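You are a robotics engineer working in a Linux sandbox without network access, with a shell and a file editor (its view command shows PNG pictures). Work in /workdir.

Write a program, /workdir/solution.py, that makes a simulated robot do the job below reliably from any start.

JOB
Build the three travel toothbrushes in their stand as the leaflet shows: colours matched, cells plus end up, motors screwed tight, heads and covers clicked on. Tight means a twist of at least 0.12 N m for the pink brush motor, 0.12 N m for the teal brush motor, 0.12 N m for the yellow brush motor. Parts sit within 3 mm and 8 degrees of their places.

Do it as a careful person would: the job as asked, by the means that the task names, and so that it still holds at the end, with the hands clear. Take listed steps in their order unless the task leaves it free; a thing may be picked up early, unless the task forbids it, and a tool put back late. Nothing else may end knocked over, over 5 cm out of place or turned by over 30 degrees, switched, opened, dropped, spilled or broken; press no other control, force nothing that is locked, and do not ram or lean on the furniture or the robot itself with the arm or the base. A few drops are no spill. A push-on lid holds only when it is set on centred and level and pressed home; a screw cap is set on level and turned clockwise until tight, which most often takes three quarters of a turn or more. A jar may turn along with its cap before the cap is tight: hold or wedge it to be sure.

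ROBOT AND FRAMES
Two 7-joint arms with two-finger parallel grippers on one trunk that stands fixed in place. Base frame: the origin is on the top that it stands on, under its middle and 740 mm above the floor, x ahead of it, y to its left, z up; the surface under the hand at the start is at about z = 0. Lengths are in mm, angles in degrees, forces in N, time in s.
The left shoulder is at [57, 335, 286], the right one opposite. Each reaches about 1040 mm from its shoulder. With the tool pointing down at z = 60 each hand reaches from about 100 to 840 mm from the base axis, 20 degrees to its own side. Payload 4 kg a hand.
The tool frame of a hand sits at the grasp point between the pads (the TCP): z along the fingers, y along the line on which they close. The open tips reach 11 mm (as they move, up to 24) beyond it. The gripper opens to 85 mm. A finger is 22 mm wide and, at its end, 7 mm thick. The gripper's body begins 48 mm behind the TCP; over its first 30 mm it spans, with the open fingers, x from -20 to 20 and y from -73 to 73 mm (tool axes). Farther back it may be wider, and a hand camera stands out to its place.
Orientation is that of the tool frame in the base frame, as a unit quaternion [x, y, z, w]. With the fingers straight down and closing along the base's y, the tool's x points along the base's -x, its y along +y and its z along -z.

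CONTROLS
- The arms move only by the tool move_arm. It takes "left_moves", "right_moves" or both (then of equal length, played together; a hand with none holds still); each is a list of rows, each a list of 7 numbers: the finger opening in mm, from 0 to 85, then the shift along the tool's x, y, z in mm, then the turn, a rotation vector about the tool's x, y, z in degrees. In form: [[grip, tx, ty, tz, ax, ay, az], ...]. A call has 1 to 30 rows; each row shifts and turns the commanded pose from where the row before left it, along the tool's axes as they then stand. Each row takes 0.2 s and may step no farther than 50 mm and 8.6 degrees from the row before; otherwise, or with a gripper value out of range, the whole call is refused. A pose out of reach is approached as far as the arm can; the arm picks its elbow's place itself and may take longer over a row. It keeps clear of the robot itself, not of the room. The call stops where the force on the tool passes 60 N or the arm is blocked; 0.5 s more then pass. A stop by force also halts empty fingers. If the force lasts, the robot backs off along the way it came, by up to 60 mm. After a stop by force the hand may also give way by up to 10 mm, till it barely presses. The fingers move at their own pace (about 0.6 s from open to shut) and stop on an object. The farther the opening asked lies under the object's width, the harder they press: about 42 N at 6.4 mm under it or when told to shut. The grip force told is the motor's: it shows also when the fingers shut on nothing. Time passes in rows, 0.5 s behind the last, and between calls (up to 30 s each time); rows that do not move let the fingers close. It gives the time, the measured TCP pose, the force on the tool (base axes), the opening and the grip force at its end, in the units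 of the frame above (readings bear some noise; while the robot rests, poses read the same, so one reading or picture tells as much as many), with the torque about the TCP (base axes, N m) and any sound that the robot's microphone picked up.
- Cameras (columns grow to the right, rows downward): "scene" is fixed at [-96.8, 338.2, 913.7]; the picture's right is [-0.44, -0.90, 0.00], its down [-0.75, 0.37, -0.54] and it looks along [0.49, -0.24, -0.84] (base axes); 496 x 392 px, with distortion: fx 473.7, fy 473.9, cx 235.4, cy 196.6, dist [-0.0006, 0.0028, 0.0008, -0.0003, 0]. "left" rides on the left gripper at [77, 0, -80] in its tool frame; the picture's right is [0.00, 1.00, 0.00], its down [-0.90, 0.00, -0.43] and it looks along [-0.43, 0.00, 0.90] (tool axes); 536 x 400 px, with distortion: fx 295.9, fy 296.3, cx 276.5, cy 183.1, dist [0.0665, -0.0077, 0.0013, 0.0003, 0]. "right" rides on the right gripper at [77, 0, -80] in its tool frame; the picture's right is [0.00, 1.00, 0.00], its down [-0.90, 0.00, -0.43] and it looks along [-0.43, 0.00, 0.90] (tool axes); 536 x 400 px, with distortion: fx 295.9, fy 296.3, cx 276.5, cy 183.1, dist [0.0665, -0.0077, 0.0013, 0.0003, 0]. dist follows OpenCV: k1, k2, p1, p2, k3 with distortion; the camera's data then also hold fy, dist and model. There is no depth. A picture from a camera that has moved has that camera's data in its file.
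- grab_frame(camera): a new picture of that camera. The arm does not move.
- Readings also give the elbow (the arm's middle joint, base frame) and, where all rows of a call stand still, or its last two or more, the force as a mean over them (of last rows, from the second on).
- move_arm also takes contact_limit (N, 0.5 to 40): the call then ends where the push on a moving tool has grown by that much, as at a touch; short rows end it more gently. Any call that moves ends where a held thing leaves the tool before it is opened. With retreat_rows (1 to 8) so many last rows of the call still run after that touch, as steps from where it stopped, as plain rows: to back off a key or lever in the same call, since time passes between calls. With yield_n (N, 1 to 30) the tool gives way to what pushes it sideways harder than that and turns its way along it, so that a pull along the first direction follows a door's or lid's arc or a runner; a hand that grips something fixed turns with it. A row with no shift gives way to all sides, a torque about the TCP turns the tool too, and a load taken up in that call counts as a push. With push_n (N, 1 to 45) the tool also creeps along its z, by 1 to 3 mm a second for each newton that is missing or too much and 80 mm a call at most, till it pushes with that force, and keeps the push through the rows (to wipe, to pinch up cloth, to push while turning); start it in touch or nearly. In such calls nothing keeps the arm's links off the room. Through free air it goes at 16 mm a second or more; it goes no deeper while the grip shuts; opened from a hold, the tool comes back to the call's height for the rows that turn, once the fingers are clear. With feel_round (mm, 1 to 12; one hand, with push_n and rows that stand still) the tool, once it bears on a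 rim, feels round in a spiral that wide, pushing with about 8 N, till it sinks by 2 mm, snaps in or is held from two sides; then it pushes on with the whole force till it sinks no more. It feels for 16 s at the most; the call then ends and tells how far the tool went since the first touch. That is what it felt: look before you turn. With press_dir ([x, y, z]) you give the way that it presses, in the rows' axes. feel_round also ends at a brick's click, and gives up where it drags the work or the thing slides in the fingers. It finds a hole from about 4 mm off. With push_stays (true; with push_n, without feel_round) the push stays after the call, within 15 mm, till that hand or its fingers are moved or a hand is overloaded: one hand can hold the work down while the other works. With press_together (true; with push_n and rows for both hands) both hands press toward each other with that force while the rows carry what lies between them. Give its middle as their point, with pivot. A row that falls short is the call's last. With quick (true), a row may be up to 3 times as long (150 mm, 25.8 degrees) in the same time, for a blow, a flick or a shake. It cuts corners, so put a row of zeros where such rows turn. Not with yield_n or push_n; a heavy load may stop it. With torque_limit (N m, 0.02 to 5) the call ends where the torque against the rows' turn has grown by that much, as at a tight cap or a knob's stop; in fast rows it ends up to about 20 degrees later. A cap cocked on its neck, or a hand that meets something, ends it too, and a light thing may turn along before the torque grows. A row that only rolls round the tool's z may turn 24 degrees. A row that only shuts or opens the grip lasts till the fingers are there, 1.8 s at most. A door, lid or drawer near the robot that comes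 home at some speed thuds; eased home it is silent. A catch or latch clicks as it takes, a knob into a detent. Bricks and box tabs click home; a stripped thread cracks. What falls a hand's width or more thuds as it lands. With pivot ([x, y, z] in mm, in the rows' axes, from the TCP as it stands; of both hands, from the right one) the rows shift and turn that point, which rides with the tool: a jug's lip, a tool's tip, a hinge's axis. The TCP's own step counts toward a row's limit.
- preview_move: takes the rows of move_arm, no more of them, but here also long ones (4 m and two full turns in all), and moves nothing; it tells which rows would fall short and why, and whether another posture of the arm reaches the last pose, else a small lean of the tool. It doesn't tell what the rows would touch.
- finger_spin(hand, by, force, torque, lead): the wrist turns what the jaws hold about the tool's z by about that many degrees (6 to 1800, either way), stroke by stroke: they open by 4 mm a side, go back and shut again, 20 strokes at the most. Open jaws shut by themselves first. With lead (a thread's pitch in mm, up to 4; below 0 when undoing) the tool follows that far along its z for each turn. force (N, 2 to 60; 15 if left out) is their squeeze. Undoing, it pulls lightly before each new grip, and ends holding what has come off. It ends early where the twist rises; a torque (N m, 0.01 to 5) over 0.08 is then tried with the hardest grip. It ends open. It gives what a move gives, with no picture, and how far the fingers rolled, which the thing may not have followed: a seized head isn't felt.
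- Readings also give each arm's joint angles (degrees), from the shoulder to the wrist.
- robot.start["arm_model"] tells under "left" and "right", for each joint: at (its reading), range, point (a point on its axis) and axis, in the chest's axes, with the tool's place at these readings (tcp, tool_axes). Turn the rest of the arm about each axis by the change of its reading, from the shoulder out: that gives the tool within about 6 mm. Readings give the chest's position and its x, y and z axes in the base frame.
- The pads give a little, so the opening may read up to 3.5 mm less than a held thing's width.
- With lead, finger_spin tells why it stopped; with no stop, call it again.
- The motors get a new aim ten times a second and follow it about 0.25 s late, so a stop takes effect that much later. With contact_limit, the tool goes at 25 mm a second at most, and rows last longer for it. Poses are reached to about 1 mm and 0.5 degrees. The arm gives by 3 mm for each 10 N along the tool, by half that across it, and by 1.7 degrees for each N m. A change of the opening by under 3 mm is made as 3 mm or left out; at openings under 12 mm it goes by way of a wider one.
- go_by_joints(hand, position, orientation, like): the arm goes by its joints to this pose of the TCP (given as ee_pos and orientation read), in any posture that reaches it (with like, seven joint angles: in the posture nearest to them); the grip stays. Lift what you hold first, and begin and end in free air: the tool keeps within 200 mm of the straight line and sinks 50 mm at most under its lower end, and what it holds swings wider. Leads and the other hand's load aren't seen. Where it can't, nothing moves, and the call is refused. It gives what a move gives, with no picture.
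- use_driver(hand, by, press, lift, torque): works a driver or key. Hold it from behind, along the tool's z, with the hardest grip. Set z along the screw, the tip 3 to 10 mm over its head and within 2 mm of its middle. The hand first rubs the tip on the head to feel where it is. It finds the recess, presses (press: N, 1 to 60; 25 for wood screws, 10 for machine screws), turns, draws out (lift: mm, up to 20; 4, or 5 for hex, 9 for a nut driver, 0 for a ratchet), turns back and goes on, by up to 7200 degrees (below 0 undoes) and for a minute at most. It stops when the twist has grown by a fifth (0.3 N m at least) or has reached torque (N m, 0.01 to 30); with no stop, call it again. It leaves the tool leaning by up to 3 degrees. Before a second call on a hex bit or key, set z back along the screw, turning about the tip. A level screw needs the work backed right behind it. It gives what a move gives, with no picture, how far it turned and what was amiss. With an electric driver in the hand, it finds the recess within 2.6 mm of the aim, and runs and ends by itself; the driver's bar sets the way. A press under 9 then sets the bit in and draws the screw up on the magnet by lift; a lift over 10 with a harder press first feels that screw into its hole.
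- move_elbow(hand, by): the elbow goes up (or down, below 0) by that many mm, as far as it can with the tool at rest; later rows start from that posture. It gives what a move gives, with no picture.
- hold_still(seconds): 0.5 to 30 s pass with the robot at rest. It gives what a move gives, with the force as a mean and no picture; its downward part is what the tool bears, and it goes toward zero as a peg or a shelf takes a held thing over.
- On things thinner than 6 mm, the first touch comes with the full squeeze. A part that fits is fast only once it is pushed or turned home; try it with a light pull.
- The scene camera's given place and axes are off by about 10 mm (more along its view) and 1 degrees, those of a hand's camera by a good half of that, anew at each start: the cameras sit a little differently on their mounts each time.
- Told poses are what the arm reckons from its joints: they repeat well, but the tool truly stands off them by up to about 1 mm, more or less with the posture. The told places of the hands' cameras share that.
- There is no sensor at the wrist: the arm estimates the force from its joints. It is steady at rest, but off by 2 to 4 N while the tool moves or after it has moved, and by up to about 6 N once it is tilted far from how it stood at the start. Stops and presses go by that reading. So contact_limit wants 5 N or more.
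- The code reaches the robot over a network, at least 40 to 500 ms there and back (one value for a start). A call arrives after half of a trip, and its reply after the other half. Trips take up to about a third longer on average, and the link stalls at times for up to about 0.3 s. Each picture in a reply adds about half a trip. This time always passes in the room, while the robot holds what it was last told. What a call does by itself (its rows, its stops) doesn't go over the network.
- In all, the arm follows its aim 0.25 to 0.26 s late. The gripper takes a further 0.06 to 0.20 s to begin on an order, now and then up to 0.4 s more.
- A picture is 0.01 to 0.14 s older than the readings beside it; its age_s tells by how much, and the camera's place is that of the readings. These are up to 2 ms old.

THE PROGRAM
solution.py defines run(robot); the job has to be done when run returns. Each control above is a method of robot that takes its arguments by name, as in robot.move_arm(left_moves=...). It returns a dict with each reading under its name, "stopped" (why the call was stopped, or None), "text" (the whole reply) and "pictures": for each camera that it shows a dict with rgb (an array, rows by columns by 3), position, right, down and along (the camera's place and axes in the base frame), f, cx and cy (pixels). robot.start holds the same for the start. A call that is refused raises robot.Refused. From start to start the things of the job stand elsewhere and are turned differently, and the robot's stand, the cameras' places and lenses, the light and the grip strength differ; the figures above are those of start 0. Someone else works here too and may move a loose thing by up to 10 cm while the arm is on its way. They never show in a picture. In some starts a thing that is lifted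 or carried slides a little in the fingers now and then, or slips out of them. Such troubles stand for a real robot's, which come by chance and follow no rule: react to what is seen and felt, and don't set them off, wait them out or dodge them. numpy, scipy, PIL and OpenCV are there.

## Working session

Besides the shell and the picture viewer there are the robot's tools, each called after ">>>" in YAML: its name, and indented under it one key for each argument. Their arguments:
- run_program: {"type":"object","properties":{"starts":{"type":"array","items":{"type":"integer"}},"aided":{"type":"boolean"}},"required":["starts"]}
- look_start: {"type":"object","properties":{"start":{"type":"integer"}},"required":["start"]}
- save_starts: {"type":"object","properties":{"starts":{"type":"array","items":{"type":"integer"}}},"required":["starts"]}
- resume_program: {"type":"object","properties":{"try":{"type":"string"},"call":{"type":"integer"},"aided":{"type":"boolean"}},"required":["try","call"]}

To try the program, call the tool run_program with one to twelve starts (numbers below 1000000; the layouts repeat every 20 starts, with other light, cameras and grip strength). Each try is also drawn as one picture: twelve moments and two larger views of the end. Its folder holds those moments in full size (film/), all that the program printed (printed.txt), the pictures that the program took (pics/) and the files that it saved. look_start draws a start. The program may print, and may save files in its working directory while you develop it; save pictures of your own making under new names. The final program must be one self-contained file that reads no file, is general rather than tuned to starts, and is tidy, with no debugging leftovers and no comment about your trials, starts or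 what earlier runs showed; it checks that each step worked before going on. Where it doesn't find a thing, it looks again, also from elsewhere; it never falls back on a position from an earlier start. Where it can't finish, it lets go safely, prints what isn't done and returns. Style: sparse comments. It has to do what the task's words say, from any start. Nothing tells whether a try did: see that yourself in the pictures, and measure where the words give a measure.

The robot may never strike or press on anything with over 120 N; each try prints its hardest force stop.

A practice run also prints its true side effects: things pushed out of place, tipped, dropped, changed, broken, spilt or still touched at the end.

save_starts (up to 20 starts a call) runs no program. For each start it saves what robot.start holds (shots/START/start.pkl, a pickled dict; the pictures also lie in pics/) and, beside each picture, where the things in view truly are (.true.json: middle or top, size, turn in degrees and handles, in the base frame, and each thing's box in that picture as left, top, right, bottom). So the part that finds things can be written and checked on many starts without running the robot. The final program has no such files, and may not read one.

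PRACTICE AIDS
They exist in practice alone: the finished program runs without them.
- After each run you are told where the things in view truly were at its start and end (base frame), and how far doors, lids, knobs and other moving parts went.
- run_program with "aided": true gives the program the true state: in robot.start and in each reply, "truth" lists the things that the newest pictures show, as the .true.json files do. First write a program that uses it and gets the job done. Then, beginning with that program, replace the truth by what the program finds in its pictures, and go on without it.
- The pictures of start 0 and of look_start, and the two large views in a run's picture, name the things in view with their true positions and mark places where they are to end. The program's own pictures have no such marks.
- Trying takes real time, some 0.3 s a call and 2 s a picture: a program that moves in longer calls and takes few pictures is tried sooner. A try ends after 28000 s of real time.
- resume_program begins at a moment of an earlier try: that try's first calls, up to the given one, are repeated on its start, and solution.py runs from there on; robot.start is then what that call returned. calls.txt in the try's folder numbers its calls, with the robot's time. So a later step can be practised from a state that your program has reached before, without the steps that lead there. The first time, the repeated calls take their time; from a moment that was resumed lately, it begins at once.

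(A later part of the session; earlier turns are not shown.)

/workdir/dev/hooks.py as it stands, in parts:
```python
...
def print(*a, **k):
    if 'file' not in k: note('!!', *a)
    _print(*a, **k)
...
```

>>> run_program:
  starts: [200,201,202,203,204,205,206,207,208]

```text
start 200: the program ran to its end; ended at 2208 s after 1207 calls; force stops 0; side effects: none; picture: runs/032_start200/film.png
truly, at the start (base frame, mm): stone toothbrush stand middle [438.0, 73.0, 12.0], turned -4.0 degrees; pink brush handle middle [448.0, -1.0, 29.0], turned -146.0 degrees; battery cell middle [650.0, 126.0, 25.0], turned -49.0 degrees; black seal ring middle [718.0, 16.0, 19.0], turned 180.0 degrees; teal brush handle middle [481.0, -85.0, 29.0], turned 86.0 degrees; battery cell middle [646.0, -23.0, 33.0], turned 38.0 degrees; black seal ring middle [660.0, 16.0, 19.0], turned 180.0 degrees; yellow brush handle middle [748.0, 95.0, 29.0], turned 164.0 degrees; battery cell middle [589.0, 147.0, 25.0], turned -99.0 degrees; black seal ring middle [602.0, 16.0, 19.0], turned 180.0 degrees; pink brush motor middle [221.0, 206.0, 13.0], turned 139.0 degrees; pink brush head middle [174.0, 29.0, 42.0], turned -173.0 degrees; pink brush cover middle [320.0, -32.0, 13.0], turned 78.0 degrees; teal brush motor middle [111.0, 159.0, 13.0], turned -26.0 degrees; teal brush head middle [117.0, 22.0, 42.0], turned -173.0 degrees; teal brush cover middle [406.0, -56.0, 13.0], turned -7.0 degrees
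truly, at the end (base frame, mm): stone toothbrush stand middle [439.0, 72.0, 12.0], turned -4.0 degrees; pink brush handle middle [368.0, 77.0, 33.0], turned -103.0 degrees; black seal ring middle [368.0, 78.0, 50.0], turned -151.0 degrees; teal brush handle middle [439.0, 72.0, 33.0], turned 102.0 degrees; black seal ring middle [508.0, 68.0, 50.0], turned 175.0 degrees; yellow brush handle middle [508.0, 67.0, 33.0], turned 131.0 degrees; pink brush motor middle [368.0, 77.0, 83.0], turned 172.0 degrees; pink brush head middle [368.0, 78.0, 134.0], turned -157.0 degrees; pink brush cover middle [368.0, 77.0, 134.0], turned -112.0 degrees; teal brush motor middle [439.0, 72.0, 83.0], turned -123.0 degrees; teal brush head middle [439.0, 72.0, 134.0], turned 158.0 degrees; teal brush cover middle [439.0, 72.0, 134.0], turned -114.0 degrees; yellow brush motor middle [508.0, 67.0, 83.0], turned 71.0 degrees; yellow brush head middle [508.0, 67.0, 134.0], turned 173.0 degrees; yellow brush cover middle [508.0, 67.0, 134.0], turned 49.0 degrees
All three toothbrushes are built.

start 201: the program ran to its end; ended at 2408 s after 1370 calls; force stops 0; side effects: none; picture: runs/032_start201/film.png
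truly, at the start (base frame, mm): stone toothbrush stand middle [462.0, 67.0, 12.0], turned -85.0 degrees; pink brush handle middle [329.0, -94.0, 29.0], turned 26.0 degrees; battery cell middle [46.0, -159.0, 25.0], turned -18.0 degrees; black seal ring middle [110.0, -62.0, 19.0], turned -4.0 degrees; teal brush handle middle [276.0, 150.0, 29.0], turned -154.0 degrees; battery cell middle [215.0, -281.0, 25.0], turned 148.0 degrees; black seal ring middle [168.0, -65.0, 19.0], turned -4.0 degrees; yellow brush handle middle [235.0, -186.0, 29.0], turned 166.0 degrees; battery cell middle [411.0, -69.0, 25.0], turned 164.0 degrees; black seal ring middle [226.0, -69.0, 19.0], turned -4.0 degrees; pink brush motor middle [438.0, -192.0, 13.0], turned 171.0 degrees; pink brush head middle [640.0, -16.0, 42.0], turned 0.0 degrees; pink brush cover middle [702.0, 188.0, 13.0], turned -82.0 degrees; teal brush motor middle [763.0, -145.0, 13.0], turned 135.0 degrees; teal brush head middle [698.0, -16.0, 42.0], turned 0.0 degrees; teal brush cover middle [812.0, 44.0, 13.0], turned -82.0 degrees
truly, at the end (base frame, mm): stone toothbrush stand middle [464.0, 67.0, 12.0], turned -85.0 degrees; pink brush handle middle [458.0, 137.0, 33.0], turned 102.0 degrees; black seal ring middle [458.0, 138.0, 50.0], turned 75.0 degrees; teal brush handle middle [464.0, 68.0, 33.0], turned 178.0 degrees; black seal ring middle [471.0, -2.0, 50.0], turned 57.0 degrees; yellow brush handle middle [471.0, -2.0, 33.0], turned -151.0 degrees; black seal ring middle [464.0, 67.0, 50.0], turned 47.0 degrees; pink brush motor middle [458.0, 137.0, 83.0], turned 83.0 degrees; pink brush head middle [458.0, 137.0, 134.0], turned 0.0 degrees; pink brush cover middle [458.0, 137.0, 134.0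], turned 148.0 degrees; teal brush motor middle [464.0, 68.0, 83.0], turned -35.0 degrees; teal brush head middle [464.0, 68.0, 134.0], turned 15.0 degrees; teal brush cover middle [464.0, 68.0, 134.0], turned 157.0 degrees; yellow brush motor middle [471.0, -2.0, 83.0], turned -33.0 degrees; yellow brush head middle [471.0, -2.0, 134.0], turned 1.0 degrees; yellow brush cover middle [471.0, -2.0, 134.0], turned -56.0 degrees
teal brush, motor: the part slipped out of the fingers
teal brush, motor: the left arm was stopped: stopped in row 1 (left hand): the held thing left the tool; the commanded pose is now the measured one
pink brush, motor: the part slipped out of the fingers
All three toothbrushes are built.

start 202: the program ran to its end; ended at 2418 s after 1364 calls; force stops 0; side effects: none; picture: runs/032_start202/film.png
truly, at the start (base frame, mm): stone toothbrush stand middle [465.0, -144.0, 12.0], turned 174.0 degrees; pink brush handle middle [687.0, 301.0, 29.0], turned 157.0 degrees; battery cell middle [785.0, -126.0, 25.0], turned 173.0 degrees; black seal ring middle [668.0, 4.0, 19.0], turned -180.0 degrees; teal brush handle middle [464.0, 93.0, 29.0], turned 6.0 degrees; battery cell middle [545.0, 143.0, 25.0], turned -129.0 degrees; black seal ring middle [610.0, 3.0, 19.0], turned -180.0 degrees; yellow brush handle middle [745.0, -10.0, 29.0], turned -177.0 degrees; battery cell middle [433.0, -71.0, 25.0], turned 85.0 degrees; black seal ring middle [552.0, 3.0, 19.0], turned -180.0 degrees; pink brush motor middle [325.0, 98.0, 13.0], turned -135.0 degrees; pink brush head middle [151.0, 12.0, 42.0], turned -172.0 degrees; pink brush cover middle [320.0, -20.0, 13.0], turned -17.0 degrees; teal brush motor middle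 [258.0, 310.0, 13.0], turned 74.0 degrees; teal brush head middle [94.0, 4.0, 42.0], turned -172.0 degrees; teal brush cover middle [215.0, 221.0, 13.0], turned 150.0 degrees
truly, at the end (base frame, mm): stone toothbrush stand middle [464.0, -145.0, 12.0], turned 175.0 degrees; pink brush handle middle [533.0, -151.0, 33.0], turned 113.0 degrees; black seal ring middle [394.0, -139.0, 50.0], turned 150.0 degrees; teal brush handle middle [464.0, -145.0, 33.0], turned -30.0 degrees; black seal ring middle [533.0, -151.0, 50.0], turned 149.0 degrees; yellow brush handle middle [395.0, -139.0, 33.0], turned -178.0 degrees; black seal ring middle [464.0, -146.0, 50.0], turned 172.0 degrees; pink brush motor middle [533.0, -151.0, 83.0], turned 66.0 degrees; pink brush head middle [533.0, -151.0, 134.0], turned -113.0 degrees; pink brush cover middle [533.0, -151.0, 134.0], turned 62.0 degrees; teal brush motor middle [464.0, -145.0, 83.0], turned -166.0 degrees; teal brush head middle [464.0, -145.0, 134.0], turned -115.0 degrees; teal brush cover middle [464.0, -145.0, 134.0], turned -103.0 degrees; yellow brush motor middle [394.0, -139.0, 83.0], turned -138.0 degrees; yellow brush head middle [394.0, -139.0, 134.0], turned -160.0 degrees; yellow brush cover middle [394.0, -139.0, 134.0], turned 180.0 degrees
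teal brush, handle: the part slipped out of the fingers
teal brush, cover: the part slipped out of the fingers
All three toothbrushes are built.

start 203: the program ran to its end; ended at 1928 s after 1127 calls; force stops 0; side effects: none; picture: runs/032_start203/film.png
truly, at the start (base frame, mm): stone toothbrush stand middle [365.0, -114.0, 12.0], turned 0.0 degrees; pink brush handle middle [-46.0, -131.0, 29.0], turned 94.0 degrees; battery cell middle [128.0, 167.0, 25.0], turned 80.0 degrees; black seal ring middle [94.0, -98.0, 19.0], turned 1.0 degrees; teal brush handle middle [413.0, 113.0, 29.0], turned -8.0 degrees; battery cell middle [172.0, -38.0, 33.0], turned 159.0 degrees; black seal ring middle [152.0, -97.0, 19.0], turned 1.0 degrees; yellow brush handle middle [525.0, -192.0, 29.0], turned -78.0 degrees; battery cell middle [371.0, 46.0, 25.0], turned 142.0 degrees; black seal ring middle [210.0, -95.0, 19.0], turned 1.0 degrees; pink brush motor middle [594.0, -109.0, 13.0], turned 168.0 degrees; pink brush head middle [646.0, -26.0, 42.0], turned 1.0 degrees; pink brush cover middle [649.0, -113.0, 13.0], turned 49.0 degrees; teal brush motor middle [795.0, 81.0, 13.0], turned -161.0 degrees; teal brush head middle [704.0, -25.0, 42.0], turned 1.0 degrees; teal brush cover middle [646.0, -208.0, 13.0], turned 16.0 degrees
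truly, at the end (base frame, mm): stone toothbrush stand middle [367.0, -114.0, 12.0], turned 0.0 degrees; pink brush handle middle [318.0, -167.0, 31.0], turned -156.0 degrees; black seal ring middle [323.0, -183.0, 29.0], turned 12.0 degrees; teal brush handle middle [367.0, -113.0, 33.0], turned -48.0 degrees; black seal ring middle [438.0, -113.0, 50.0], turned 77.0 degrees; yellow brush handle middle [437.0, -113.0, 33.0], turned -61.0 degrees; black seal ring middle [368.0, -113.0, 50.0], turned 14.0 degrees; pink brush motor middle [333.0, -214.0, 21.0], turned 20.0 degrees; pink brush head middle [347.0, -262.0, 13.0], turned 22.0 degrees; pink brush cover middle [665.0, -100.0, 13.0], turned 47.0 degrees; teal brush motor middle [367.0, -113.0, 83.0], turned 35.0 degrees; teal brush head middle [367.0, -114.0, 134.0], turned 16.0 degrees; teal brush cover middle [646.0, -208.0, 13.0], turned 16.0 degrees; yellow brush motor middle [437.0, -113.0, 83.0], turned -46.0 degrees; yellow brush head middle [588.0, -27.0, 42.0], turned 1.0 degrees; yellow brush cover middle [282.0, 44.0, 13.0], turned 78.0 degrees
pink brush, motor: the part slipped out of the fingers
pink brush, motor: the pink motor isn't between the fingers
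pink brush, head: the pink brush isn't to be seen
pink brush, head: the pink brush isn't to be seen
pink brush, head: the pink brush isn't to be seen
pink brush, head: the pink brush isn't to be seen
pink brush, head: the pink brush isn't to be seen
pink brush, head: the pink brush isn't to be seen
pink brush, head: the pink brush isn't to be seen
Stopped, as the head of the pink brush isn't in place. Not done: pink head, yellow head, pink cover, teal cover, yellow cover.

start 204: the program ran to its end; ended at 2895 s after 1547 calls; force stops 0; side effects: none; picture: runs/032_start204/film.png
truly, at the start (base frame, mm): stone toothbrush stand middle [329.0, 93.0, 12.0], turned -101.0 degrees; pink brush handle middle [545.0, 185.0, 29.0], turned -48.0 degrees; battery cell middle [728.0, 170.0, 25.0], turned 77.0 degrees; black seal ring middle [722.0, 40.0, 19.0], turned 175.0 degrees; teal brush handle middle [656.0, 117.0, 29.0], turned 143.0 degrees; battery cell middle [590.0, -94.0, 25.0], turned -133.0 degrees; black seal ring middle [665.0, 44.0, 19.0], turned 175.0 degrees; yellow brush handle middle [490.0, 26.0, 29.0], turned 12.0 degrees; battery cell middle [353.0, -95.0, 25.0], turned 135.0 degrees; black seal ring middle [607.0, 49.0, 19.0], turned 175.0 degrees; pink brush motor middle [104.0, -133.0, 13.0], turned -46.0 degrees; pink brush head middle [156.0, 31.0, 42.0], turned 178.0 degrees; pink brush cover middle [7.0, 121.0, 13.0], turned -136.0 degrees; teal brush motor middle [271.0, -107.0, 13.0], turned 140.0 degrees; teal brush head middle [98.0, 33.0, 42.0], turned 178.0 degrees; teal brush cover middle [504.0, -74.0, 13.0], turned 84.0 degrees
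truly, at the end (base frame, mm): stone toothbrush stand middle [329.0, 93.0, 12.0], turned -101.0 degrees; pink brush handle middle [341.0, 161.0, 33.0], turned -153.0 degrees; black seal ring middle [341.0, 162.0, 50.0], turned -123.0 degrees; teal brush handle middle [329.0, 93.0, 33.0], turned 97.0 degrees; black seal ring middle [316.0, 24.0, 50.0], turned 147.0 degrees; yellow brush handle middle [316.0, 24.0, 33.0], turned -34.0 degrees; black seal ring middle [328.0, 92.0, 50.0], turned 157.0 degrees; pink brush motor middle [341.0, 161.0, 83.0], turned 38.0 degrees; pink brush head middle [341.0, 161.0, 134.0], turned -171.0 degrees; pink brush cover middle [7.0, 121.0, 13.0], turned -136.0 degrees; teal brush motor middle [329.0, 93.0, 83.0], turned -107.0 degrees; teal brush head middle [329.0, 93.0, 134.0], turned -151.0 degrees; teal brush cover middle [329.0, 93.0, 134.0], turned -20.0 degrees; yellow brush motor middle [316.0, 24.0, 83.0], turned -47.0 degrees; yellow brush head middle [316.0, 24.0, 134.0], turned 178.0 degrees; yellow brush cover middle [108.0, 297.0, 13.0], turned -38.0 degrees
yellow brush, head: the fingers missed the yellow head
yellow brush, cover: the yellow cover doesn't go in
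yellow brush, cover: the part slipped out of the fingers
yellow brush, cover: the yellow cover isn't where it was
yellow brush, cover: the yellow cover isn't where it was
yellow brush, cover: the yellow cover isn't where it was
yellow brush, cover: the yellow cover isn't where it was
yellow brush, cover: the yellow cover isn't where it was
Stopped, as the cover of the yellow brush isn't in place. Not done: pink cover, yellow cover.

start 205: the program ran to its end; ended at 2508 s after 1363 calls; force stops 0; side effects: tb cover pink is still touched; picture: runs/032_start205/film.png
truly, at the start (base frame, mm): stone toothbrush stand middle [447.0, 81.0, 12.0], turned -109.0 degrees; pink brush handle middle [292.0, 110.0, 29.0], turned 166.0 degrees; battery cell middle [262.0, 381.0, 25.0], turned -148.0 degrees; black seal ring middle [387.0, 354.0, 19.0], turned -82.0 degrees; teal brush handle middle [244.0, 153.0, 29.0], turned 73.0 degrees; battery cell middle [233.0, 339.0, 25.0], turned 153.0 degrees; black seal ring middle [396.0, 296.0, 19.0], turned -82.0 degrees; yellow brush handle middle [250.0, 453.0, 29.0], turned 167.0 degrees; battery cell middle [208.0, 210.0, 25.0], turned -155.0 degrees; black seal ring middle [404.0, 239.0, 19.0], turned -82.0 degrees; pink brush motor middle [112.0, 41.0, 13.0], turned 6.0 degrees; pink brush head middle [326.0, -220.0, 42.0], turned -73.0 degrees; pink brush cover middle [482.0, -244.0, 13.0], turned 22.0 degrees; teal brush motor middle [270.0, 224.0, 13.0], turned -22.0 degrees; teal brush head middle [343.0, -276.0, 42.0], turned -73.0 degrees; teal brush cover middle [111.0, -117.0, 13.0], turned -137.0 degrees
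truly, at the end (base frame, mm): stone toothbrush stand middle [446.0, 82.0, 12.0], turned -109.0 degrees; pink brush handle middle [469.0, 147.0, 33.0], turned 179.0 degrees; black seal ring middle [469.0, 148.0, 50.0], turned -128.0 degrees; teal brush handle middle [447.0, 81.0, 33.0], turned 42.0 degrees; black seal ring middle [423.0, 15.0, 50.0], turned -89.0 degrees; yellow brush handle middle [424.0, 15.0, 33.0], turned 118.0 degrees; black seal ring middle [446.0, 81.0, 50.0], turned -97.0 degrees; pink brush motor middle [469.0, 147.0, 83.0], turned -15.0 degrees; pink brush head middle [469.0, 147.0, 134.0], turned -24.0 degrees; pink brush cover middle [300.0, 96.0, 147.0], turned 70.0 degrees; teal brush motor middle [447.0, 81.0, 83.0], turned 139.0 degrees; teal brush head middle [447.0, 81.0, 134.0], turned -43.0 degrees; teal brush cover middle [447.0, 81.0, 134.0], turned 75.0 degrees; yellow brush motor middle [424.0, 15.0, 83.0], turned -114.0 degrees; yellow brush head middle [423.0, 15.0, 134.0], turned -43.0 degrees; yellow brush cover middle [424.0, 15.0, 134.0], turned -109.0 degrees
yellow brush, cell: the part slipped out of the fingers
pink brush, motor: the part slipped out of the fingers
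pink brush, cover: the part slipped out of the fingers
pink brush, cover: there is no place to put the pink cover down
pink brush, cover: there is no place to put the pink cover down
pink brush, cover: there is no place to put the pink cover down
pink brush, cover: there is no place to put the pink cover down
pink brush, cover: there is no place to put the pink cover down
pink brush, cover: there is no place to put the pink cover down
Stopped, as the cover of the pink brush isn't in place. Not done: pink cover.
The right arm stays where it is: there is no place to put the pink cover down

start 206: the program ran to its end; ended at 2579 s after 1231 calls; force stops 0; side effects: none; picture: runs/032_start206/film.png
truly, at the start (base frame, mm): stone toothbrush stand middle [420.0, 131.0, 12.0], turned 105.0 degrees; pink brush handle middle [659.0, -92.0, 29.0], turned 149.0 degrees; battery cell middle [630.0, 115.0, 25.0], turned 27.0 degrees; black seal ring middle [718.0, 16.0, 19.0], turned 180.0 degrees; teal brush handle middle [546.0, 114.0, 29.0], turned -156.0 degrees; battery cell middle [693.0, 94.0, 25.0], turned -172.0 degrees; black seal ring middle [660.0, 16.0, 19.0], turned 180.0 degrees; yellow brush handle middle [398.0, -95.0, 29.0], turned -60.0 degrees; battery cell middle [578.0, 221.0, 25.0], turned -141.0 degrees; black seal ring middle [602.0, 16.0, 19.0], turned 180.0 degrees; pink brush motor middle [269.0, 159.0, 13.0], turned 57.0 degrees; pink brush head middle [160.0, 16.0, 42.0], turned -180.0 degrees; pink brush cover middle [283.0, 275.0, 13.0], turned 170.0 degrees; teal brush motor middle [318.0, -99.0, 13.0], turned -5.0 degrees; teal brush head middle [102.0, 16.0, 42.0], turned -180.0 degrees; teal brush cover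 middle [309.0, -10.0, 13.0], turned -1.0 degrees
truly, at the end (base frame, mm): stone toothbrush stand middle [421.0, 130.0, 12.0], turned 104.0 degrees; pink brush handle middle [438.0, 61.0, 33.0], turned -180.0 degrees; black seal ring middle [404.0, 197.0, 50.0], turned 136.0 degrees; teal brush handle middle [421.0, 130.0, 33.0], turned -145.0 degrees; yellow brush handle middle [404.0, 198.0, 33.0], turned 2.0 degrees; pink brush motor middle [438.0, 61.0, 83.0], turned -121.0 degrees; pink brush head middle [438.0, 62.0, 134.0], turned -151.0 degrees; pink brush cover middle [438.0, 61.0, 134.0], turned -48.0 degrees; teal brush motor middle [421.0, 130.0, 83.0], turned -96.0 degrees; teal brush head middle [421.0, 130.0, 134.0], turned -138.0 degrees; teal brush cover middle [421.0, 130.0, 134.0], turned -166.0 degrees; yellow brush motor middle [404.0, 198.0, 83.0], turned 76.0 degrees; yellow brush head middle [404.0, 198.0, 134.0], turned -151.0 degrees; yellow brush cover middle [404.0, 198.0, 134.0], turned -169.0 degrees
All three toothbrushes are built.

start 207: the program ran to its end; ended at 310 s after 138 calls; force stops 0; side effects: none; picture: runs/032_start207/film.png
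truly, at the start (base frame, mm): stone toothbrush stand middle [412.0, 9.0, 12.0], turned -175.0 degrees; pink brush handle middle [347.0, 85.0, 29.0], turned 172.0 degrees; battery cell middle [845.0, -70.0, 25.0], turned -177.0 degrees; black seal ring middle [726.0, 48.0, 18.0], turned 179.0 degrees; teal brush handle middle [486.0, 181.0, 29.0], turned 57.0 degrees; battery cell middle [675.0, -83.0, 7.0], turned -104.0 degrees; black seal ring middle [666.0, 42.0, 19.0], turned -176.0 degrees; yellow brush handle middle [403.0, -82.0, 30.0], turned 96.0 degrees; battery cell middle [460.0, -62.0, 25.0], turned -91.0 degrees; black seal ring middle [608.0, 38.0, 19.0], turned -175.0 degrees; pink brush motor middle [289.0, 213.0, 13.0], turned -179.0 degrees; pink brush head middle [162.0, 58.0, 42.0], turned -178.0 degrees; pink brush cover middle [9.0, 119.0, 13.0], turned -163.0 degrees; teal brush motor middle [464.0, 102.0, 13.0], turned -1.0 degrees; teal brush head middle [104.0, 56.0, 42.0], turned -178.0 degrees; yellow brush motor middle [307.0, 149.0, 13.0], turned -165.0 degrees
truly, at the end (base frame, mm): stone toothbrush stand middle [412.0, 9.0, 12.0], turned -175.0 degrees; pink brush handle middle [347.0, 85.0, 29.0], turned 172.0 degrees; battery cell middle [845.0, -70.0, 25.0], turned -177.0 degrees; black seal ring middle [726.0, 48.0, 18.0], turned 179.0 degrees; teal brush handle middle [486.0, 181.0, 29.0], turned 57.0 degrees; battery cell middle [675.0, -83.0, 7.0], turned -104.0 degrees; black seal ring middle [666.0, 42.0, 19.0], turned -176.0 degrees; black seal ring middle [608.0, 38.0, 19.0], turned -175.0 degrees; pink brush motor middle [289.0, 213.0, 13.0], turned -179.0 degrees; pink brush head middle [162.0, 58.0, 42.0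], turned -178.0 degrees; pink brush cover middle [9.0, 119.0, 13.0], turned -163.0 degrees; teal brush motor middle [464.0, 102.0, 13.0], turned -1.0 degrees; teal brush head middle [104.0, 56.0, 42.0], turned -178.0 degrees; yellow brush motor middle [307.0, 149.0, 13.0], turned -165.0 degrees; yellow brush head middle [220.0, 59.0, 42.0], turned -178.0 degrees; yellow brush cover middle [60.0, 216.0, 13.0], turned -147.0 degrees
Stopped, as the stand or the leaflet isn't to be seen. Not done: pink handle, teal handle, yellow handle, pink cell, teal cell, yellow cell, pink ring, teal ring, yellow ring, pink motor, teal motor, yellow motor, pink head, teal head, yellow head, pink cover, teal cover, yellow cover.

start 208: the program ran to its end; ended at 2467 s after 1289 calls; force stops 0; side effects: none; picture: runs/032_start208/film.png
truly, at the start (base frame, mm): stone toothbrush stand middle [262.0, 203.0, 12.0], turned -96.0 degrees; pink brush handle middle [150.0, 396.0, 29.0], turned 122.0 degrees; battery cell middle [165.0, 552.0, 25.0], turned -165.0 degrees; black seal ring middle [271.0, 525.0, 19.0], turned -65.0 degrees; teal brush handle middle [183.0, 258.0, 29.0], turned -122.0 degrees; battery cell middle [208.0, 394.0, 25.0], turned 61.0 degrees; black seal ring middle [296.0, 473.0, 19.0], turned -65.0 degrees; yellow brush handle middle [386.0, 277.0, 29.0], turned 146.0 degrees; battery cell middle [161.0, 354.0, 25.0], turned 12.0 degrees; black seal ring middle [320.0, 421.0, 19.0], turned -65.0 degrees; pink brush motor middle [158.0, 176.0, 13.0], turned 147.0 degrees; pink brush head middle [220.0, -84.0, 42.0], turned -86.0 degrees; pink brush cover middle [8.0, 155.0, 13.0], turned -116.0 degrees; teal brush motor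 middle [381.0, 94.0, 13.0], turned 78.0 degrees; teal brush head middle [224.0, -142.0, 42.0], turned -86.0 degrees; yellow brush motor middle [544.0, -20.0, 13.0], turned -89.0 degrees
truly, at the end (base frame, mm): stone toothbrush stand middle [263.0, 206.0, 12.0], turned -96.0 degrees; pink brush handle middle [271.0, 275.0, 33.0], turned 65.0 degrees; black seal ring middle [263.0, 206.0, 50.0], turned -121.0 degrees; teal brush handle middle [264.0, 206.0, 33.0], turned -135.0 degrees; black seal ring middle [256.0, 136.0, 50.0], turned -105.0 degrees; yellow brush handle middle [255.0, 137.0, 33.0], turned 148.0 degrees; black seal ring middle [271.0, 276.0, 50.0], turned -78.0 degrees; pink brush motor middle [271.0, 275.0, 83.0], turned 35.0 degrees; pink brush head middle [271.0, 275.0, 134.0], turned -172.0 degrees; pink brush cover middle [271.0, 275.0, 134.0], turned 30.0 degrees; teal brush motor middle [264.0, 206.0, 83.0], turned 44.0 degrees; teal brush head middle [264.0, 206.0, 134.0], turned -27.0 degrees; teal brush cover middle [264.0, 206.0, 134.0], turned -25.0 degrees; yellow brush motor middle [255.0, 137.0, 83.0], turned -17.0 degrees; yellow brush head middle [255.0, 137.0, 134.0], turned -101.0 degrees; yellow brush cover middle [255.0, 137.0, 134.0], turned -4.0 degrees
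All three toothbrushes are built.
```

```bash
cd /workdir; for s in 203 204 205; do ls runs/032_start$s | tr '\n' ' '; ls runs/032_start$s/pics | wc -l; done; tail -5 runs/032_start203/calls.txt | cut -c1-300; cat dev/hooks.py
```

```text
calls.txt film film.png pics printed.txt solution.py 464
calls.txt film film.png pics printed.txt solution.py 600
calls.txt film film.png pics printed.txt solution.py 524
1123 1919.8 s move_arm
1124 1919.9 s grab_frame
1125 1921.1 s move_arm
1126 1927.2 s go_by_joints
1127 1928.2 s move_arm


import pickle, time, traceback, os, sys
def r1(v, k=1): return np.round(np.asarray(v, float), k).tolist()
STATE = {}
LOG = open('log.txt', 'w')
def note(*a): print(f"[{STATE.get('t', 0):.0f}|{time.process_time():.0f}|{STATE['spy'].n if 'spy' in STATE else 0}]", *a, file=LOG, flush=True)
_print = print
def print(*a, **k):
    if 'file' not in k: note('!!', *a)
    _print(*a, **k)
class Spy:
    def __init__(s, robot): s.r = robot; s.start = robot.start; s.Refused = robot.Refused; s.n = 0; s.pics = []; STATE['spy'] = s; s.last = robot.start; s.truth = None; s.out = open('shots.pks', 'wb'); s.moves = open('moves.pks', 'wb')
    def __getattr__(s, name):
        def call(**kw):
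            try: o = getattr(s.r, name)(**kw)
            except s.Refused as e: note('REFUSED', name, str(e)[:150]); raise
            s.n += 1
            if name == 'grab_frame':
                job = STATE.get('job'); arm = [a for a in job.arms if a.side == kw['camera']][0]; f = sys._getframe(2); stack = []
                while f and len(stack) < 4: stack.append(f.f_code.co_name); f = f.f_back
                p = dict(o['pictures'][kw['camera']], side=kw['camera'], truth=o.get('truth'), n=s.n, mount=arm.mount, stack=stack, step=STATE.get('step'),
                         load=arm.load and (arm.load.kind, arm.load.colour, arm.load.base.copy(), arm.load.axis.copy()),
                         brushes=[(b.colour, b.base.copy(), b.axis.copy(), dict(b.heights)) for b in job.room.brushes],
                         loose=[(b.kind, b.colour, b.base.copy(), b.axis.copy()) for b in job.room.loose],
                         read={k: v for k, v in s.last.items() if k not in ('text', 'truth', 'pictures', 'arm_model')})
                p['rgb'] = cv2.imencode('.png', p['rgb'])[1]; pickle.dump(p, s.out); s.out.flush(); s.truth = o.get('truth')
            else:
                keep = lambda r: {k: v for k, v in r.items() if k.startswith(('left_', 'right_', 'stopped')) or k == 't'}
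                pickle.dump((s.n, name, kw, keep(s.last), keep(o), STATE.get('step')), s.moves); s.moves.flush()
                s.last = o; STATE['t'] = o['t']
                extra = [x[:130] for x in o['text'].split('\n') if not x.startswith(('left_', 'right_', 'chest', 't:', 'left joints', 'right joints', 'stops so', 'hardest')) and 'as much as was asked' not in x and 'amount asked' not in x]
                if extra: note('call', name, extra)
            return o
        return call
def _truth(self, load, brush):
    T = STATE['spy'].truth
    if not T: return
    if load is not None:
        held = load.moved(self.arm.p, self.arm.R); c = held.base + held.shape.length / 2 * held.axis
        t = min((t for t in T if load.kind in t['name']), key=lambda t: norm(c - t['centre']), default=None)
        if t: note('   TRUE load off (tool)', r1((t['centre'] - c) @ self.arm.R), 'tilt', t['tilt'], 'vs', r1(angle(held.axis, UP)))
    ts = [t for t in T if norm((t['centre'] - brush.base)[:2]) < 20 and 'stand' not in t['name']]
    note('   TRUE', [(t['name'].split()[-1], r1((t['centre'] - brush.point(t['centre'][2]))[:2]), t['foot_top_z'][0], t['tilt'], t['yaw']) for t in ts])
Job.truth = _truth
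def _checkpoint(self):
    r = self.room; n = STATE['spy'].n + STATE.get('n0', 0)
    pickle.dump(dict(model=STATE['spy'].start['arm_model'], fixtures=r.fixtures, walls=r.walls, headroom=r.headroom, stand=(r.stand.middle, r.stand.yaw, r.stand.order),
                     boards=[(b.middle, bearing(b.R[:, 0])) for b in r.boards], loose=[(b.kind, b.colour, b.base, b.axis) for b in r.loose],
                     brushes=[(b.colour, b.base, b.axis, dict(b.heights)) for b in r.brushes], mounts=[a.mount for a in self.arms], arm=self.arms.index(self.arm), surveys=self.surveys),
                open(f'state_{n}.pkl', 'wb'))
    note('checkpoint', n)
Job.checkpoint = _checkpoint
def restore(robot, path):
    S = pickle.load(open(path, 'rb')); robot.start.setdefault('arm_model', S['model'])
    job = Job(robot); r = job.room
    r.fixtures, r.walls, r.headroom, r.stand = S['fixtures'], S['walls'], S['headroom'], Stand(*S['stand'])
    r.boards = [Board(*b) for b in S['boards']]; r.loose = [Part(*b) for b in S['loose']]
    for c, base, axis, h in S['brushes']:
        b = Brush(c, base); b.base, b.axis, b.heights = base, axis, h; r.brushes.append(b)
    for a, m in zip(job.arms, S['mounts']): a.mount = m
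    r.busy, job.surveys = job.arms[S['arm']], S['surveys']; STATE['n0'] = int(path.split('_')[-1][:-4])
    return job
def dev_run(robot, state=None, until=None):
    spy = Spy(robot)
    job = STATE['job'] = restore(spy, state) if state else Job(spy)
    try:
        if not state: job.prepare(); job.checkpoint()
        for kind in STEPS:
            if kind == until: break
            for brush in job.room.brushes:
                if kind not in brush.heights:
                    note('==', kind, brush.name); STATE['step'] = (kind, brush.colour)
                    job.build(kind, brush); job.checkpoint()
        print('DONE')
    except Exception: print(traceback.format_exc()[-700:])
    job.withdraw()
    import resource; note('memory', resource.getrusage(resource.RUSAGE_SELF).ru_maxrss // 1024)
```

View /workdir/runs/032_start203/film.png

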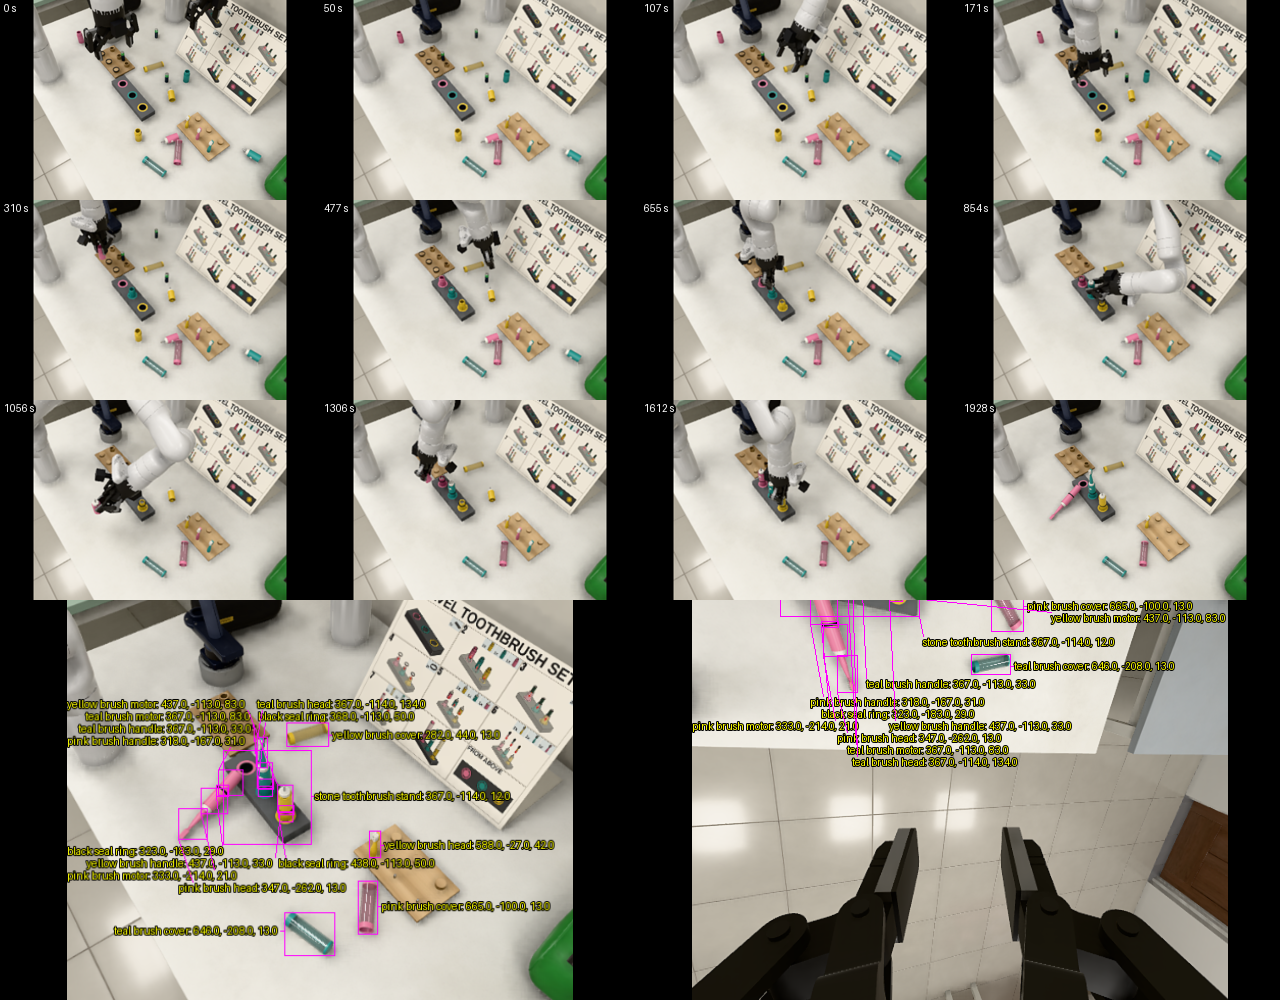

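```bash
cd /workdir; ls runs/032_start203/pics | tail -110 | grep png | tr '\n' ' '; echo; cat runs/032_start203/pics/$(ls runs/032_start203/pics | grep json | tail -1) | head -c 900; echo; grep -n grab_frame runs/032_start203/calls.txt | tail -60 | awk '{print $1,$2}' | sed 's/^[0-9]*://' | tr '\n' ';'; ls runs/032_start203/film
```

```text
640_right.png 642_right.png 658_right.png 663_right.png 670_right.png 672_right.png 679_right.png 683_right.png 687_right.png 690_right.png 693_right.png 696_right.png 699_right.png 702_right.png 705_right.png 710_left.png 713_left.png 716_left.png 720_left.png 723_left.png 726_left.png 729_left.png 734_right.png 737_right.png 743_right.png 750_right.png 753_right.png 757_right.png 760_right.png 763_right.png 766_right.png 774_right.png 776_right.png 783_right.png 786_right.png 790_right.png 799_right.png 802_right.png 869_right.png 872_right.png 875_right.png 878_right.png 886_right.png 888_right.png 894_right.png 897_right.png 901_right.png 909_right.png 912_right.png 979_right.png 982_right.png 986_right.png 990_right.png 995_right.png 997_right.png 
{"position": [758.6, -80.8, 119.7], "right": [-0.7064, -0.7078, 0.0014], "down": [-0.6387, 0.6383, 0.4298], "along": [-0.305, 0.3027, -0.903], "f": 295.9, "cx": 276.5, "cy": 183.1, "fy": 296.3, "dist": [0.0665, -0.0077, 0.0013, 0.0003, 0], "model": "radial", "age_s": 0.032}
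916 1652.9;919 1657.2;923 1666.5;927 1678.9;932 1687.8;934 1689.8;939 1700.2;942 1702.9;945 1705.4;960 1725.6;963 1729.6;966 1735.6;970 1743.7;976 1754.0;978 1755.8;983 1764.4;986 1767.4;989 1770.0;1006 1793.2;1009 1797.0;1012 1799.3;1015 1803.3;1017 1804.7;1020 1808.7;1024 1812.0;1027 1816.0;1029 1817.4;1032 1821.4;1034 1823.0;1037 1827.0;1040 1829.5;1043 1833.5;1046 1835.7;1049 1839.7;1052 1842.1;1055 1846.1;1058 1848.6;1061 1852.6;1063 1854.1;1066 1858.1;1068 1859.6;1071 1863.6;1074 1866.1;1077 1870.1;1080 1872.4;1083 1876.4;1085 1877.9;1088 1881.9;1092 1885.2;1095 1889.2;1097 1890.6;1100 1894.7;1103 1896.9;1106 1900.9;1109 1903.4;1112 1907.3;1115 1909.6;1118 1913.6;1121 1915.9;1124 1919.9;00_0s.png
01_50s.png
02_107s.png
03_171s.png
04_310s.png
05_477s.png
06_655s.png
07_854s.png
08_1056s.png
09_1306s.png
10_1612s.png
11_1928s.png
```

```bash
cd /workdir; cat > dev/pm.py <<'E'
import sys,glob,cv2,numpy as np,os
run,a,b=sys.argv[1],int(sys.argv[2]),int(sys.argv[3]); w=int(sys.argv[4]) if len(sys.argv)>4 else 400
fs=sorted(((int(os.path.basename(f).split('_')[0]),f) for f in glob.glob(f'/workdir/runs/{run}/pics/*.png')))
fs=[x for x in fs if a<=x[0]<=b]; T=[]
for n,f in fs:
    im=cv2.resize(cv2.imread(f),(w,int(w*400/536)),interpolation=cv2.INTER_AREA); cv2.putText(im,os.path.basename(f)[:-4],(3,14),0,0.5,(0,0,255),1); T.append(im)
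c=1600//w
while len(T)%c: T.append(T[0]*0)
cv2.imwrite('/tmp/a.png',np.vstack([np.hstack(T[i:i+c]) for i in range(0,len(T),c)])); print([n for n,_ in fs])
E
ls runs/032_start203/pics | grep png | sort -n | tail -62 | tr '\n' ' '; echo; sed -n 960,1012p runs/032_start203/calls.txt | tr '\n' ';'
```

```text
909_right.png 912_right.png 979_right.png 982_right.png 986_right.png 990_right.png 995_right.png 997_right.png 1003_right.png 1006_right.png 1009_right.png 1024_right.png 1027_right.png 1030_right.png 1034_right.png 1040_right.png 1042_right.png 1047_right.png 1050_right.png 1053_right.png 1071_right.png 1074_right.png 1077_right.png 1080_right.png 1082_right.png 1085_right.png 1089_right.png 1092_right.png 1094_right.png 1097_right.png 1099_right.png 1102_right.png 1105_right.png 1108_right.png 1111_right.png 1114_right.png 1117_right.png 1120_right.png 1123_right.png 1126_right.png 1128_right.png 1131_right.png 1133_right.png 1136_right.png 1139_right.png 1142_right.png 1145_right.png 1148_right.png 1150_right.png 1153_right.png 1158_right.png 1161_right.png 1163_right.png 1166_right.png 1169_right.png 1172_right.png 1175_right.png 1178_right.png 1181_right.png 1184_right.png 1187_right.png 1190_right.png 
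960 1725.6 s grab_frame;961 1728.5 s go_by_joints;962 1729.5 s move_arm;963 1729.6 s grab_frame;964 1734.5 s go_by_joints;965 1735.5 s move_arm;966 1735.6 s grab_frame;967 1741.4 s go_by_joints;968 1742.6 s go_by_joints;969 1743.6 s move_arm;970 1743.7 s grab_frame;971 1747.0 s go_by_joints;972 1748.2 s go_by_joints;973 1748.9 s move_arm;974 1752.9 s move_arm;975 1753.9 s move_arm;976 1754.0 s grab_frame;977 1755.7 s move_arm;978 1755.8 s grab_frame;979 1757.2 s move_arm;980 1758.8 s move_arm;981 1763.4 s go_by_joints;982 1764.3 s move_arm;983 1764.4 s grab_frame;984 1766.3 s go_by_joints;985 1767.3 s move_arm;986 1767.4 s grab_frame;987 1768.9 s go_by_joints;988 1769.9 s move_arm;989 1770.0 s grab_frame;990 1771.4 s move_arm;991 1772.4 s move_arm;992 1773.4 s move_arm;993 1774.3 s move_arm;994 1776.1 s move_arm;995 1777.5 s move_arm;996 1778.9 s move_arm;997 1780.2 s move_arm;998 1781.4 s move_arm;999 1782.8 s move_arm;1000 1784.2 s move_arm;1001 1785.8 s move_arm;1002 1787.3 s move_arm;1003 1789.8 s go_by_joints;1004 1792.2 s go_by_joints;1005 1793.1 s move_arm;1006 1793.2 s grab_frame;1007 1796.0 s go_by_joints;1008 1796.9 s move_arm;1009 1797.0 s grab_frame;1010 1798.2 s go_by_joints;1011 1799.2 s move_arm;1012 1799.3 s grab_frame;
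```

```bash
cd /workdir; python3 dev/pm.py 032_start203 1027 1080 400
```

```text
[1027, 1030, 1034, 1040, 1042, 1047, 1050, 1053, 1071, 1074, 1077, 1080]
```

View /tmp/a.png

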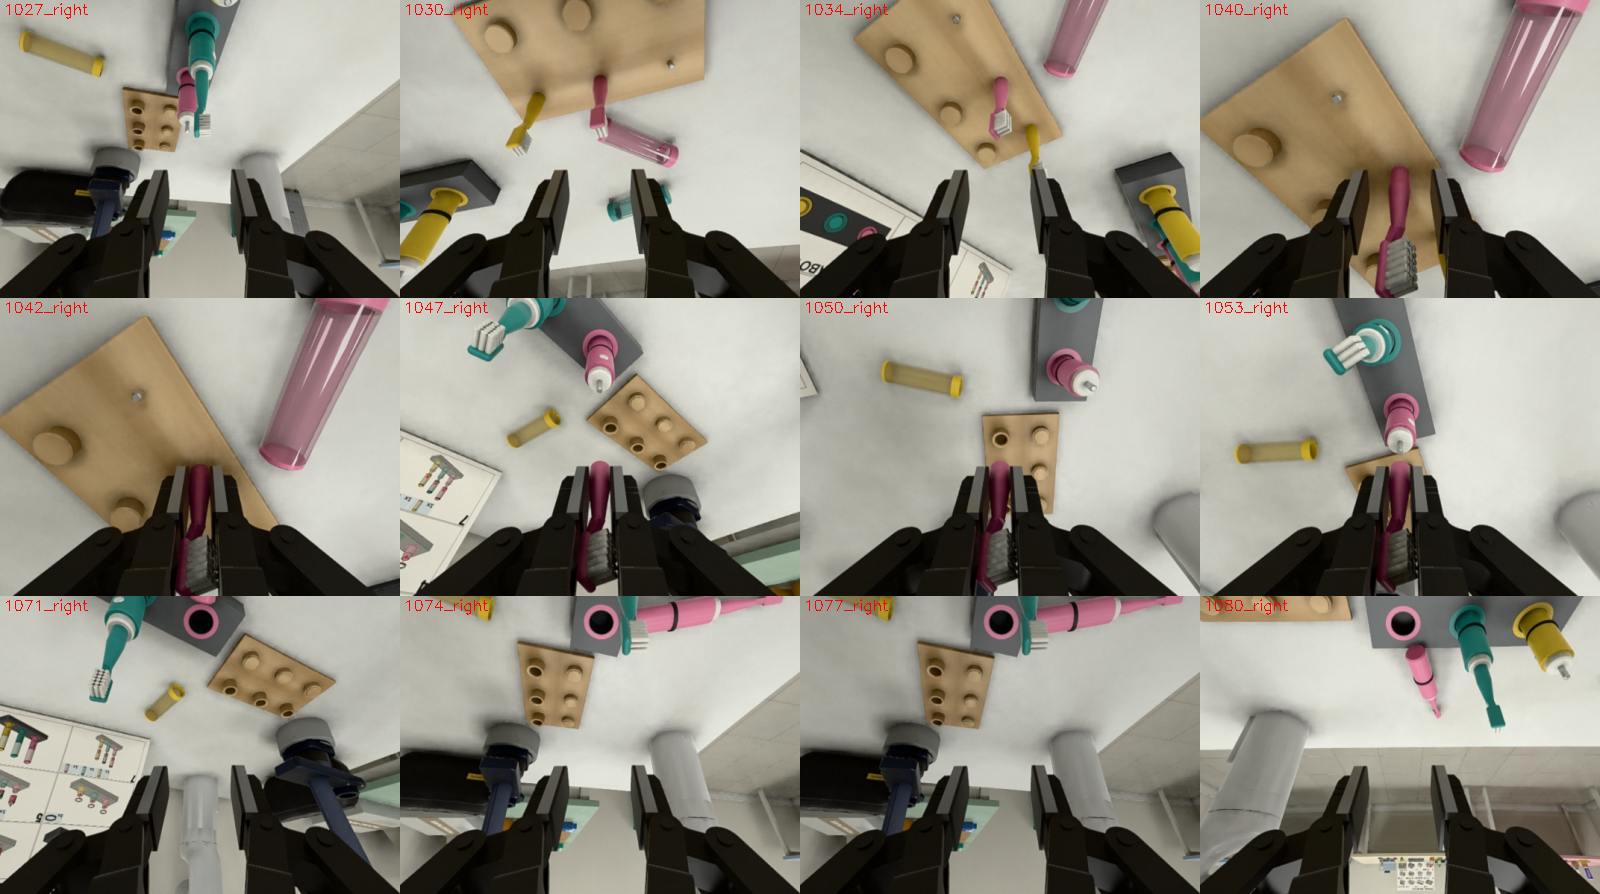

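View /workdir/runs/032_start204/film.png

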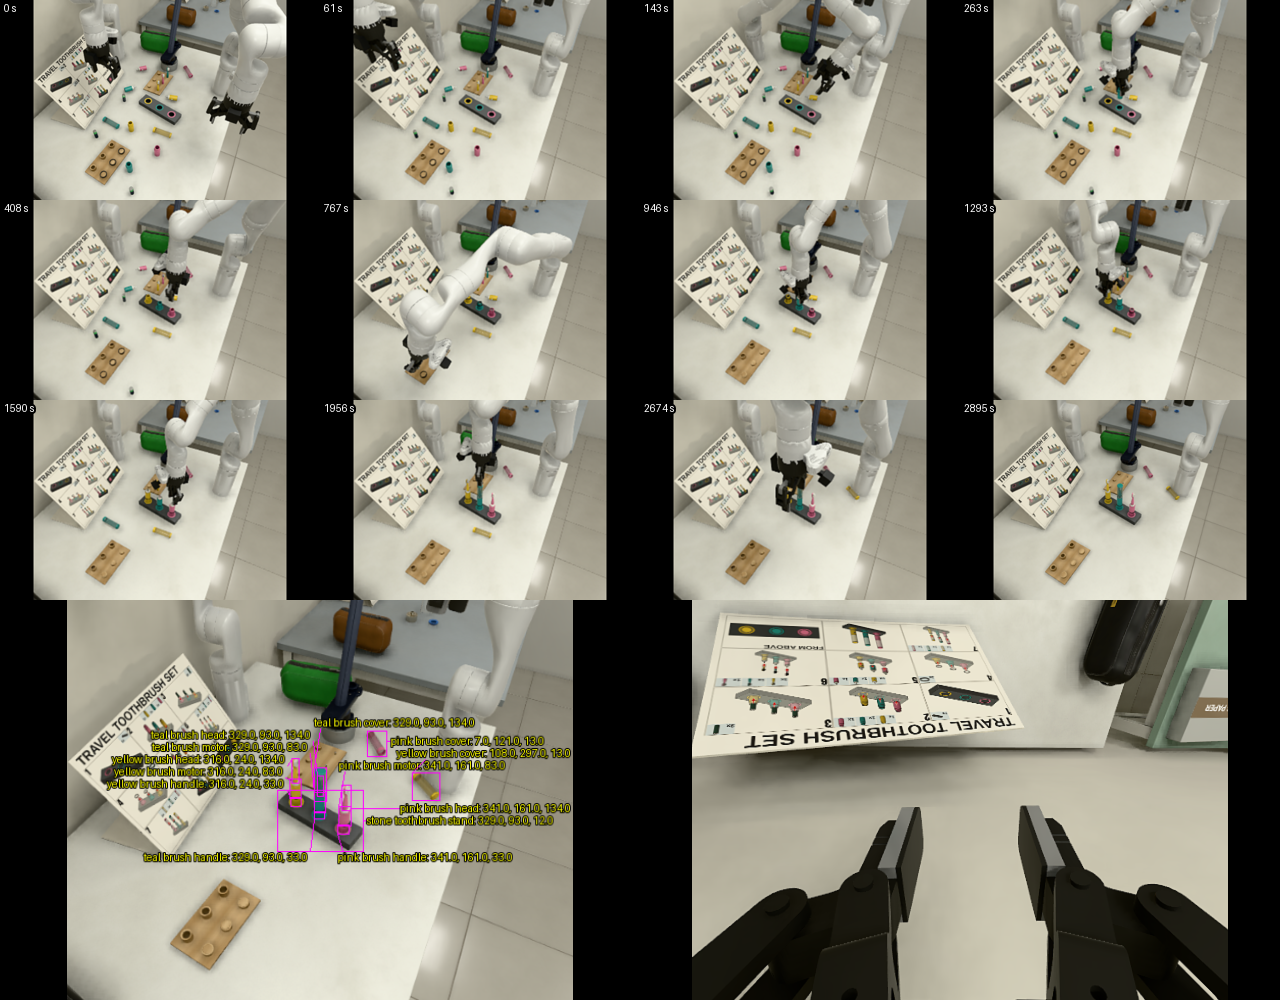

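```bash
cd /workdir; ls runs/032_start204/pics | grep png | sort -n | tail -120 | sed 's/_\(.\).*png/\1/' | tr '\n' ' '; echo; echo; ls runs/032_start205/pics | grep png | sort -n | tail -50 | sed 's/_\(.\).*png/\1/' | tr '\n' ' '
```

```text
1088l 1091l 1095l 1098l 1105l 1107l 1113l 1117l 1121l 1129l 1132l 1151l 1154l 1157l 1160l 1166l 1168l 1174l 1177l 1181l 1194l 1197l 1201l 1269l 1272l 1275l 1278l 1288l 1290l 1296l 1301l 1304l 1308l 1311l 1314l 1317l 1320l 1323l 1326l 1331r 1334r 1337r 1340r 1343r 1346r 1349r 1354r 1358r 1363r 1366r 1370r 1373r 1376r 1379r 1382r 1385r 1388r 1392l 1395l 1398l 1401l 1404l 1408l 1411l 1417r 1421r 1427r 1430r 1434r 1437r 1440r 1443r 1446r 1449r 1452r 1456l 1459l 1462l 1465l 1468l 1472l 1475l 1481r 1485r 1490r 1493r 1497r 1500r 1503r 1506r 1509r 1512r 1517r 1521l 1524l 1527l 1531l 1534l 1537l 1540l 1546r 1550r 1555r 1558r 1562r 1565r 1568r 1571r 1574r 1577r 1580r 1586l 1589l 1593l 1596l 1599l 1602l 1605l 1611r 1615r 

1191l 1194l 1200l 1202l 1210l 1214l 1218l 1230l 1233l 1247l 1250l 1253l 1256l 1261l 1263l 1278l 1281l 1287l 1289l 1295l 1299l 1304l 1315l 1318l 1337l 1341l 1344l 1347l 1352l 1354l 1361l 1364l 1368l 1371l 1374l 1377l 1380l 1383l 1386l 1391r 1394r 1397r 1401r 1404r 1407r 1410r 1415r 1418r 1422r 1424r 
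```

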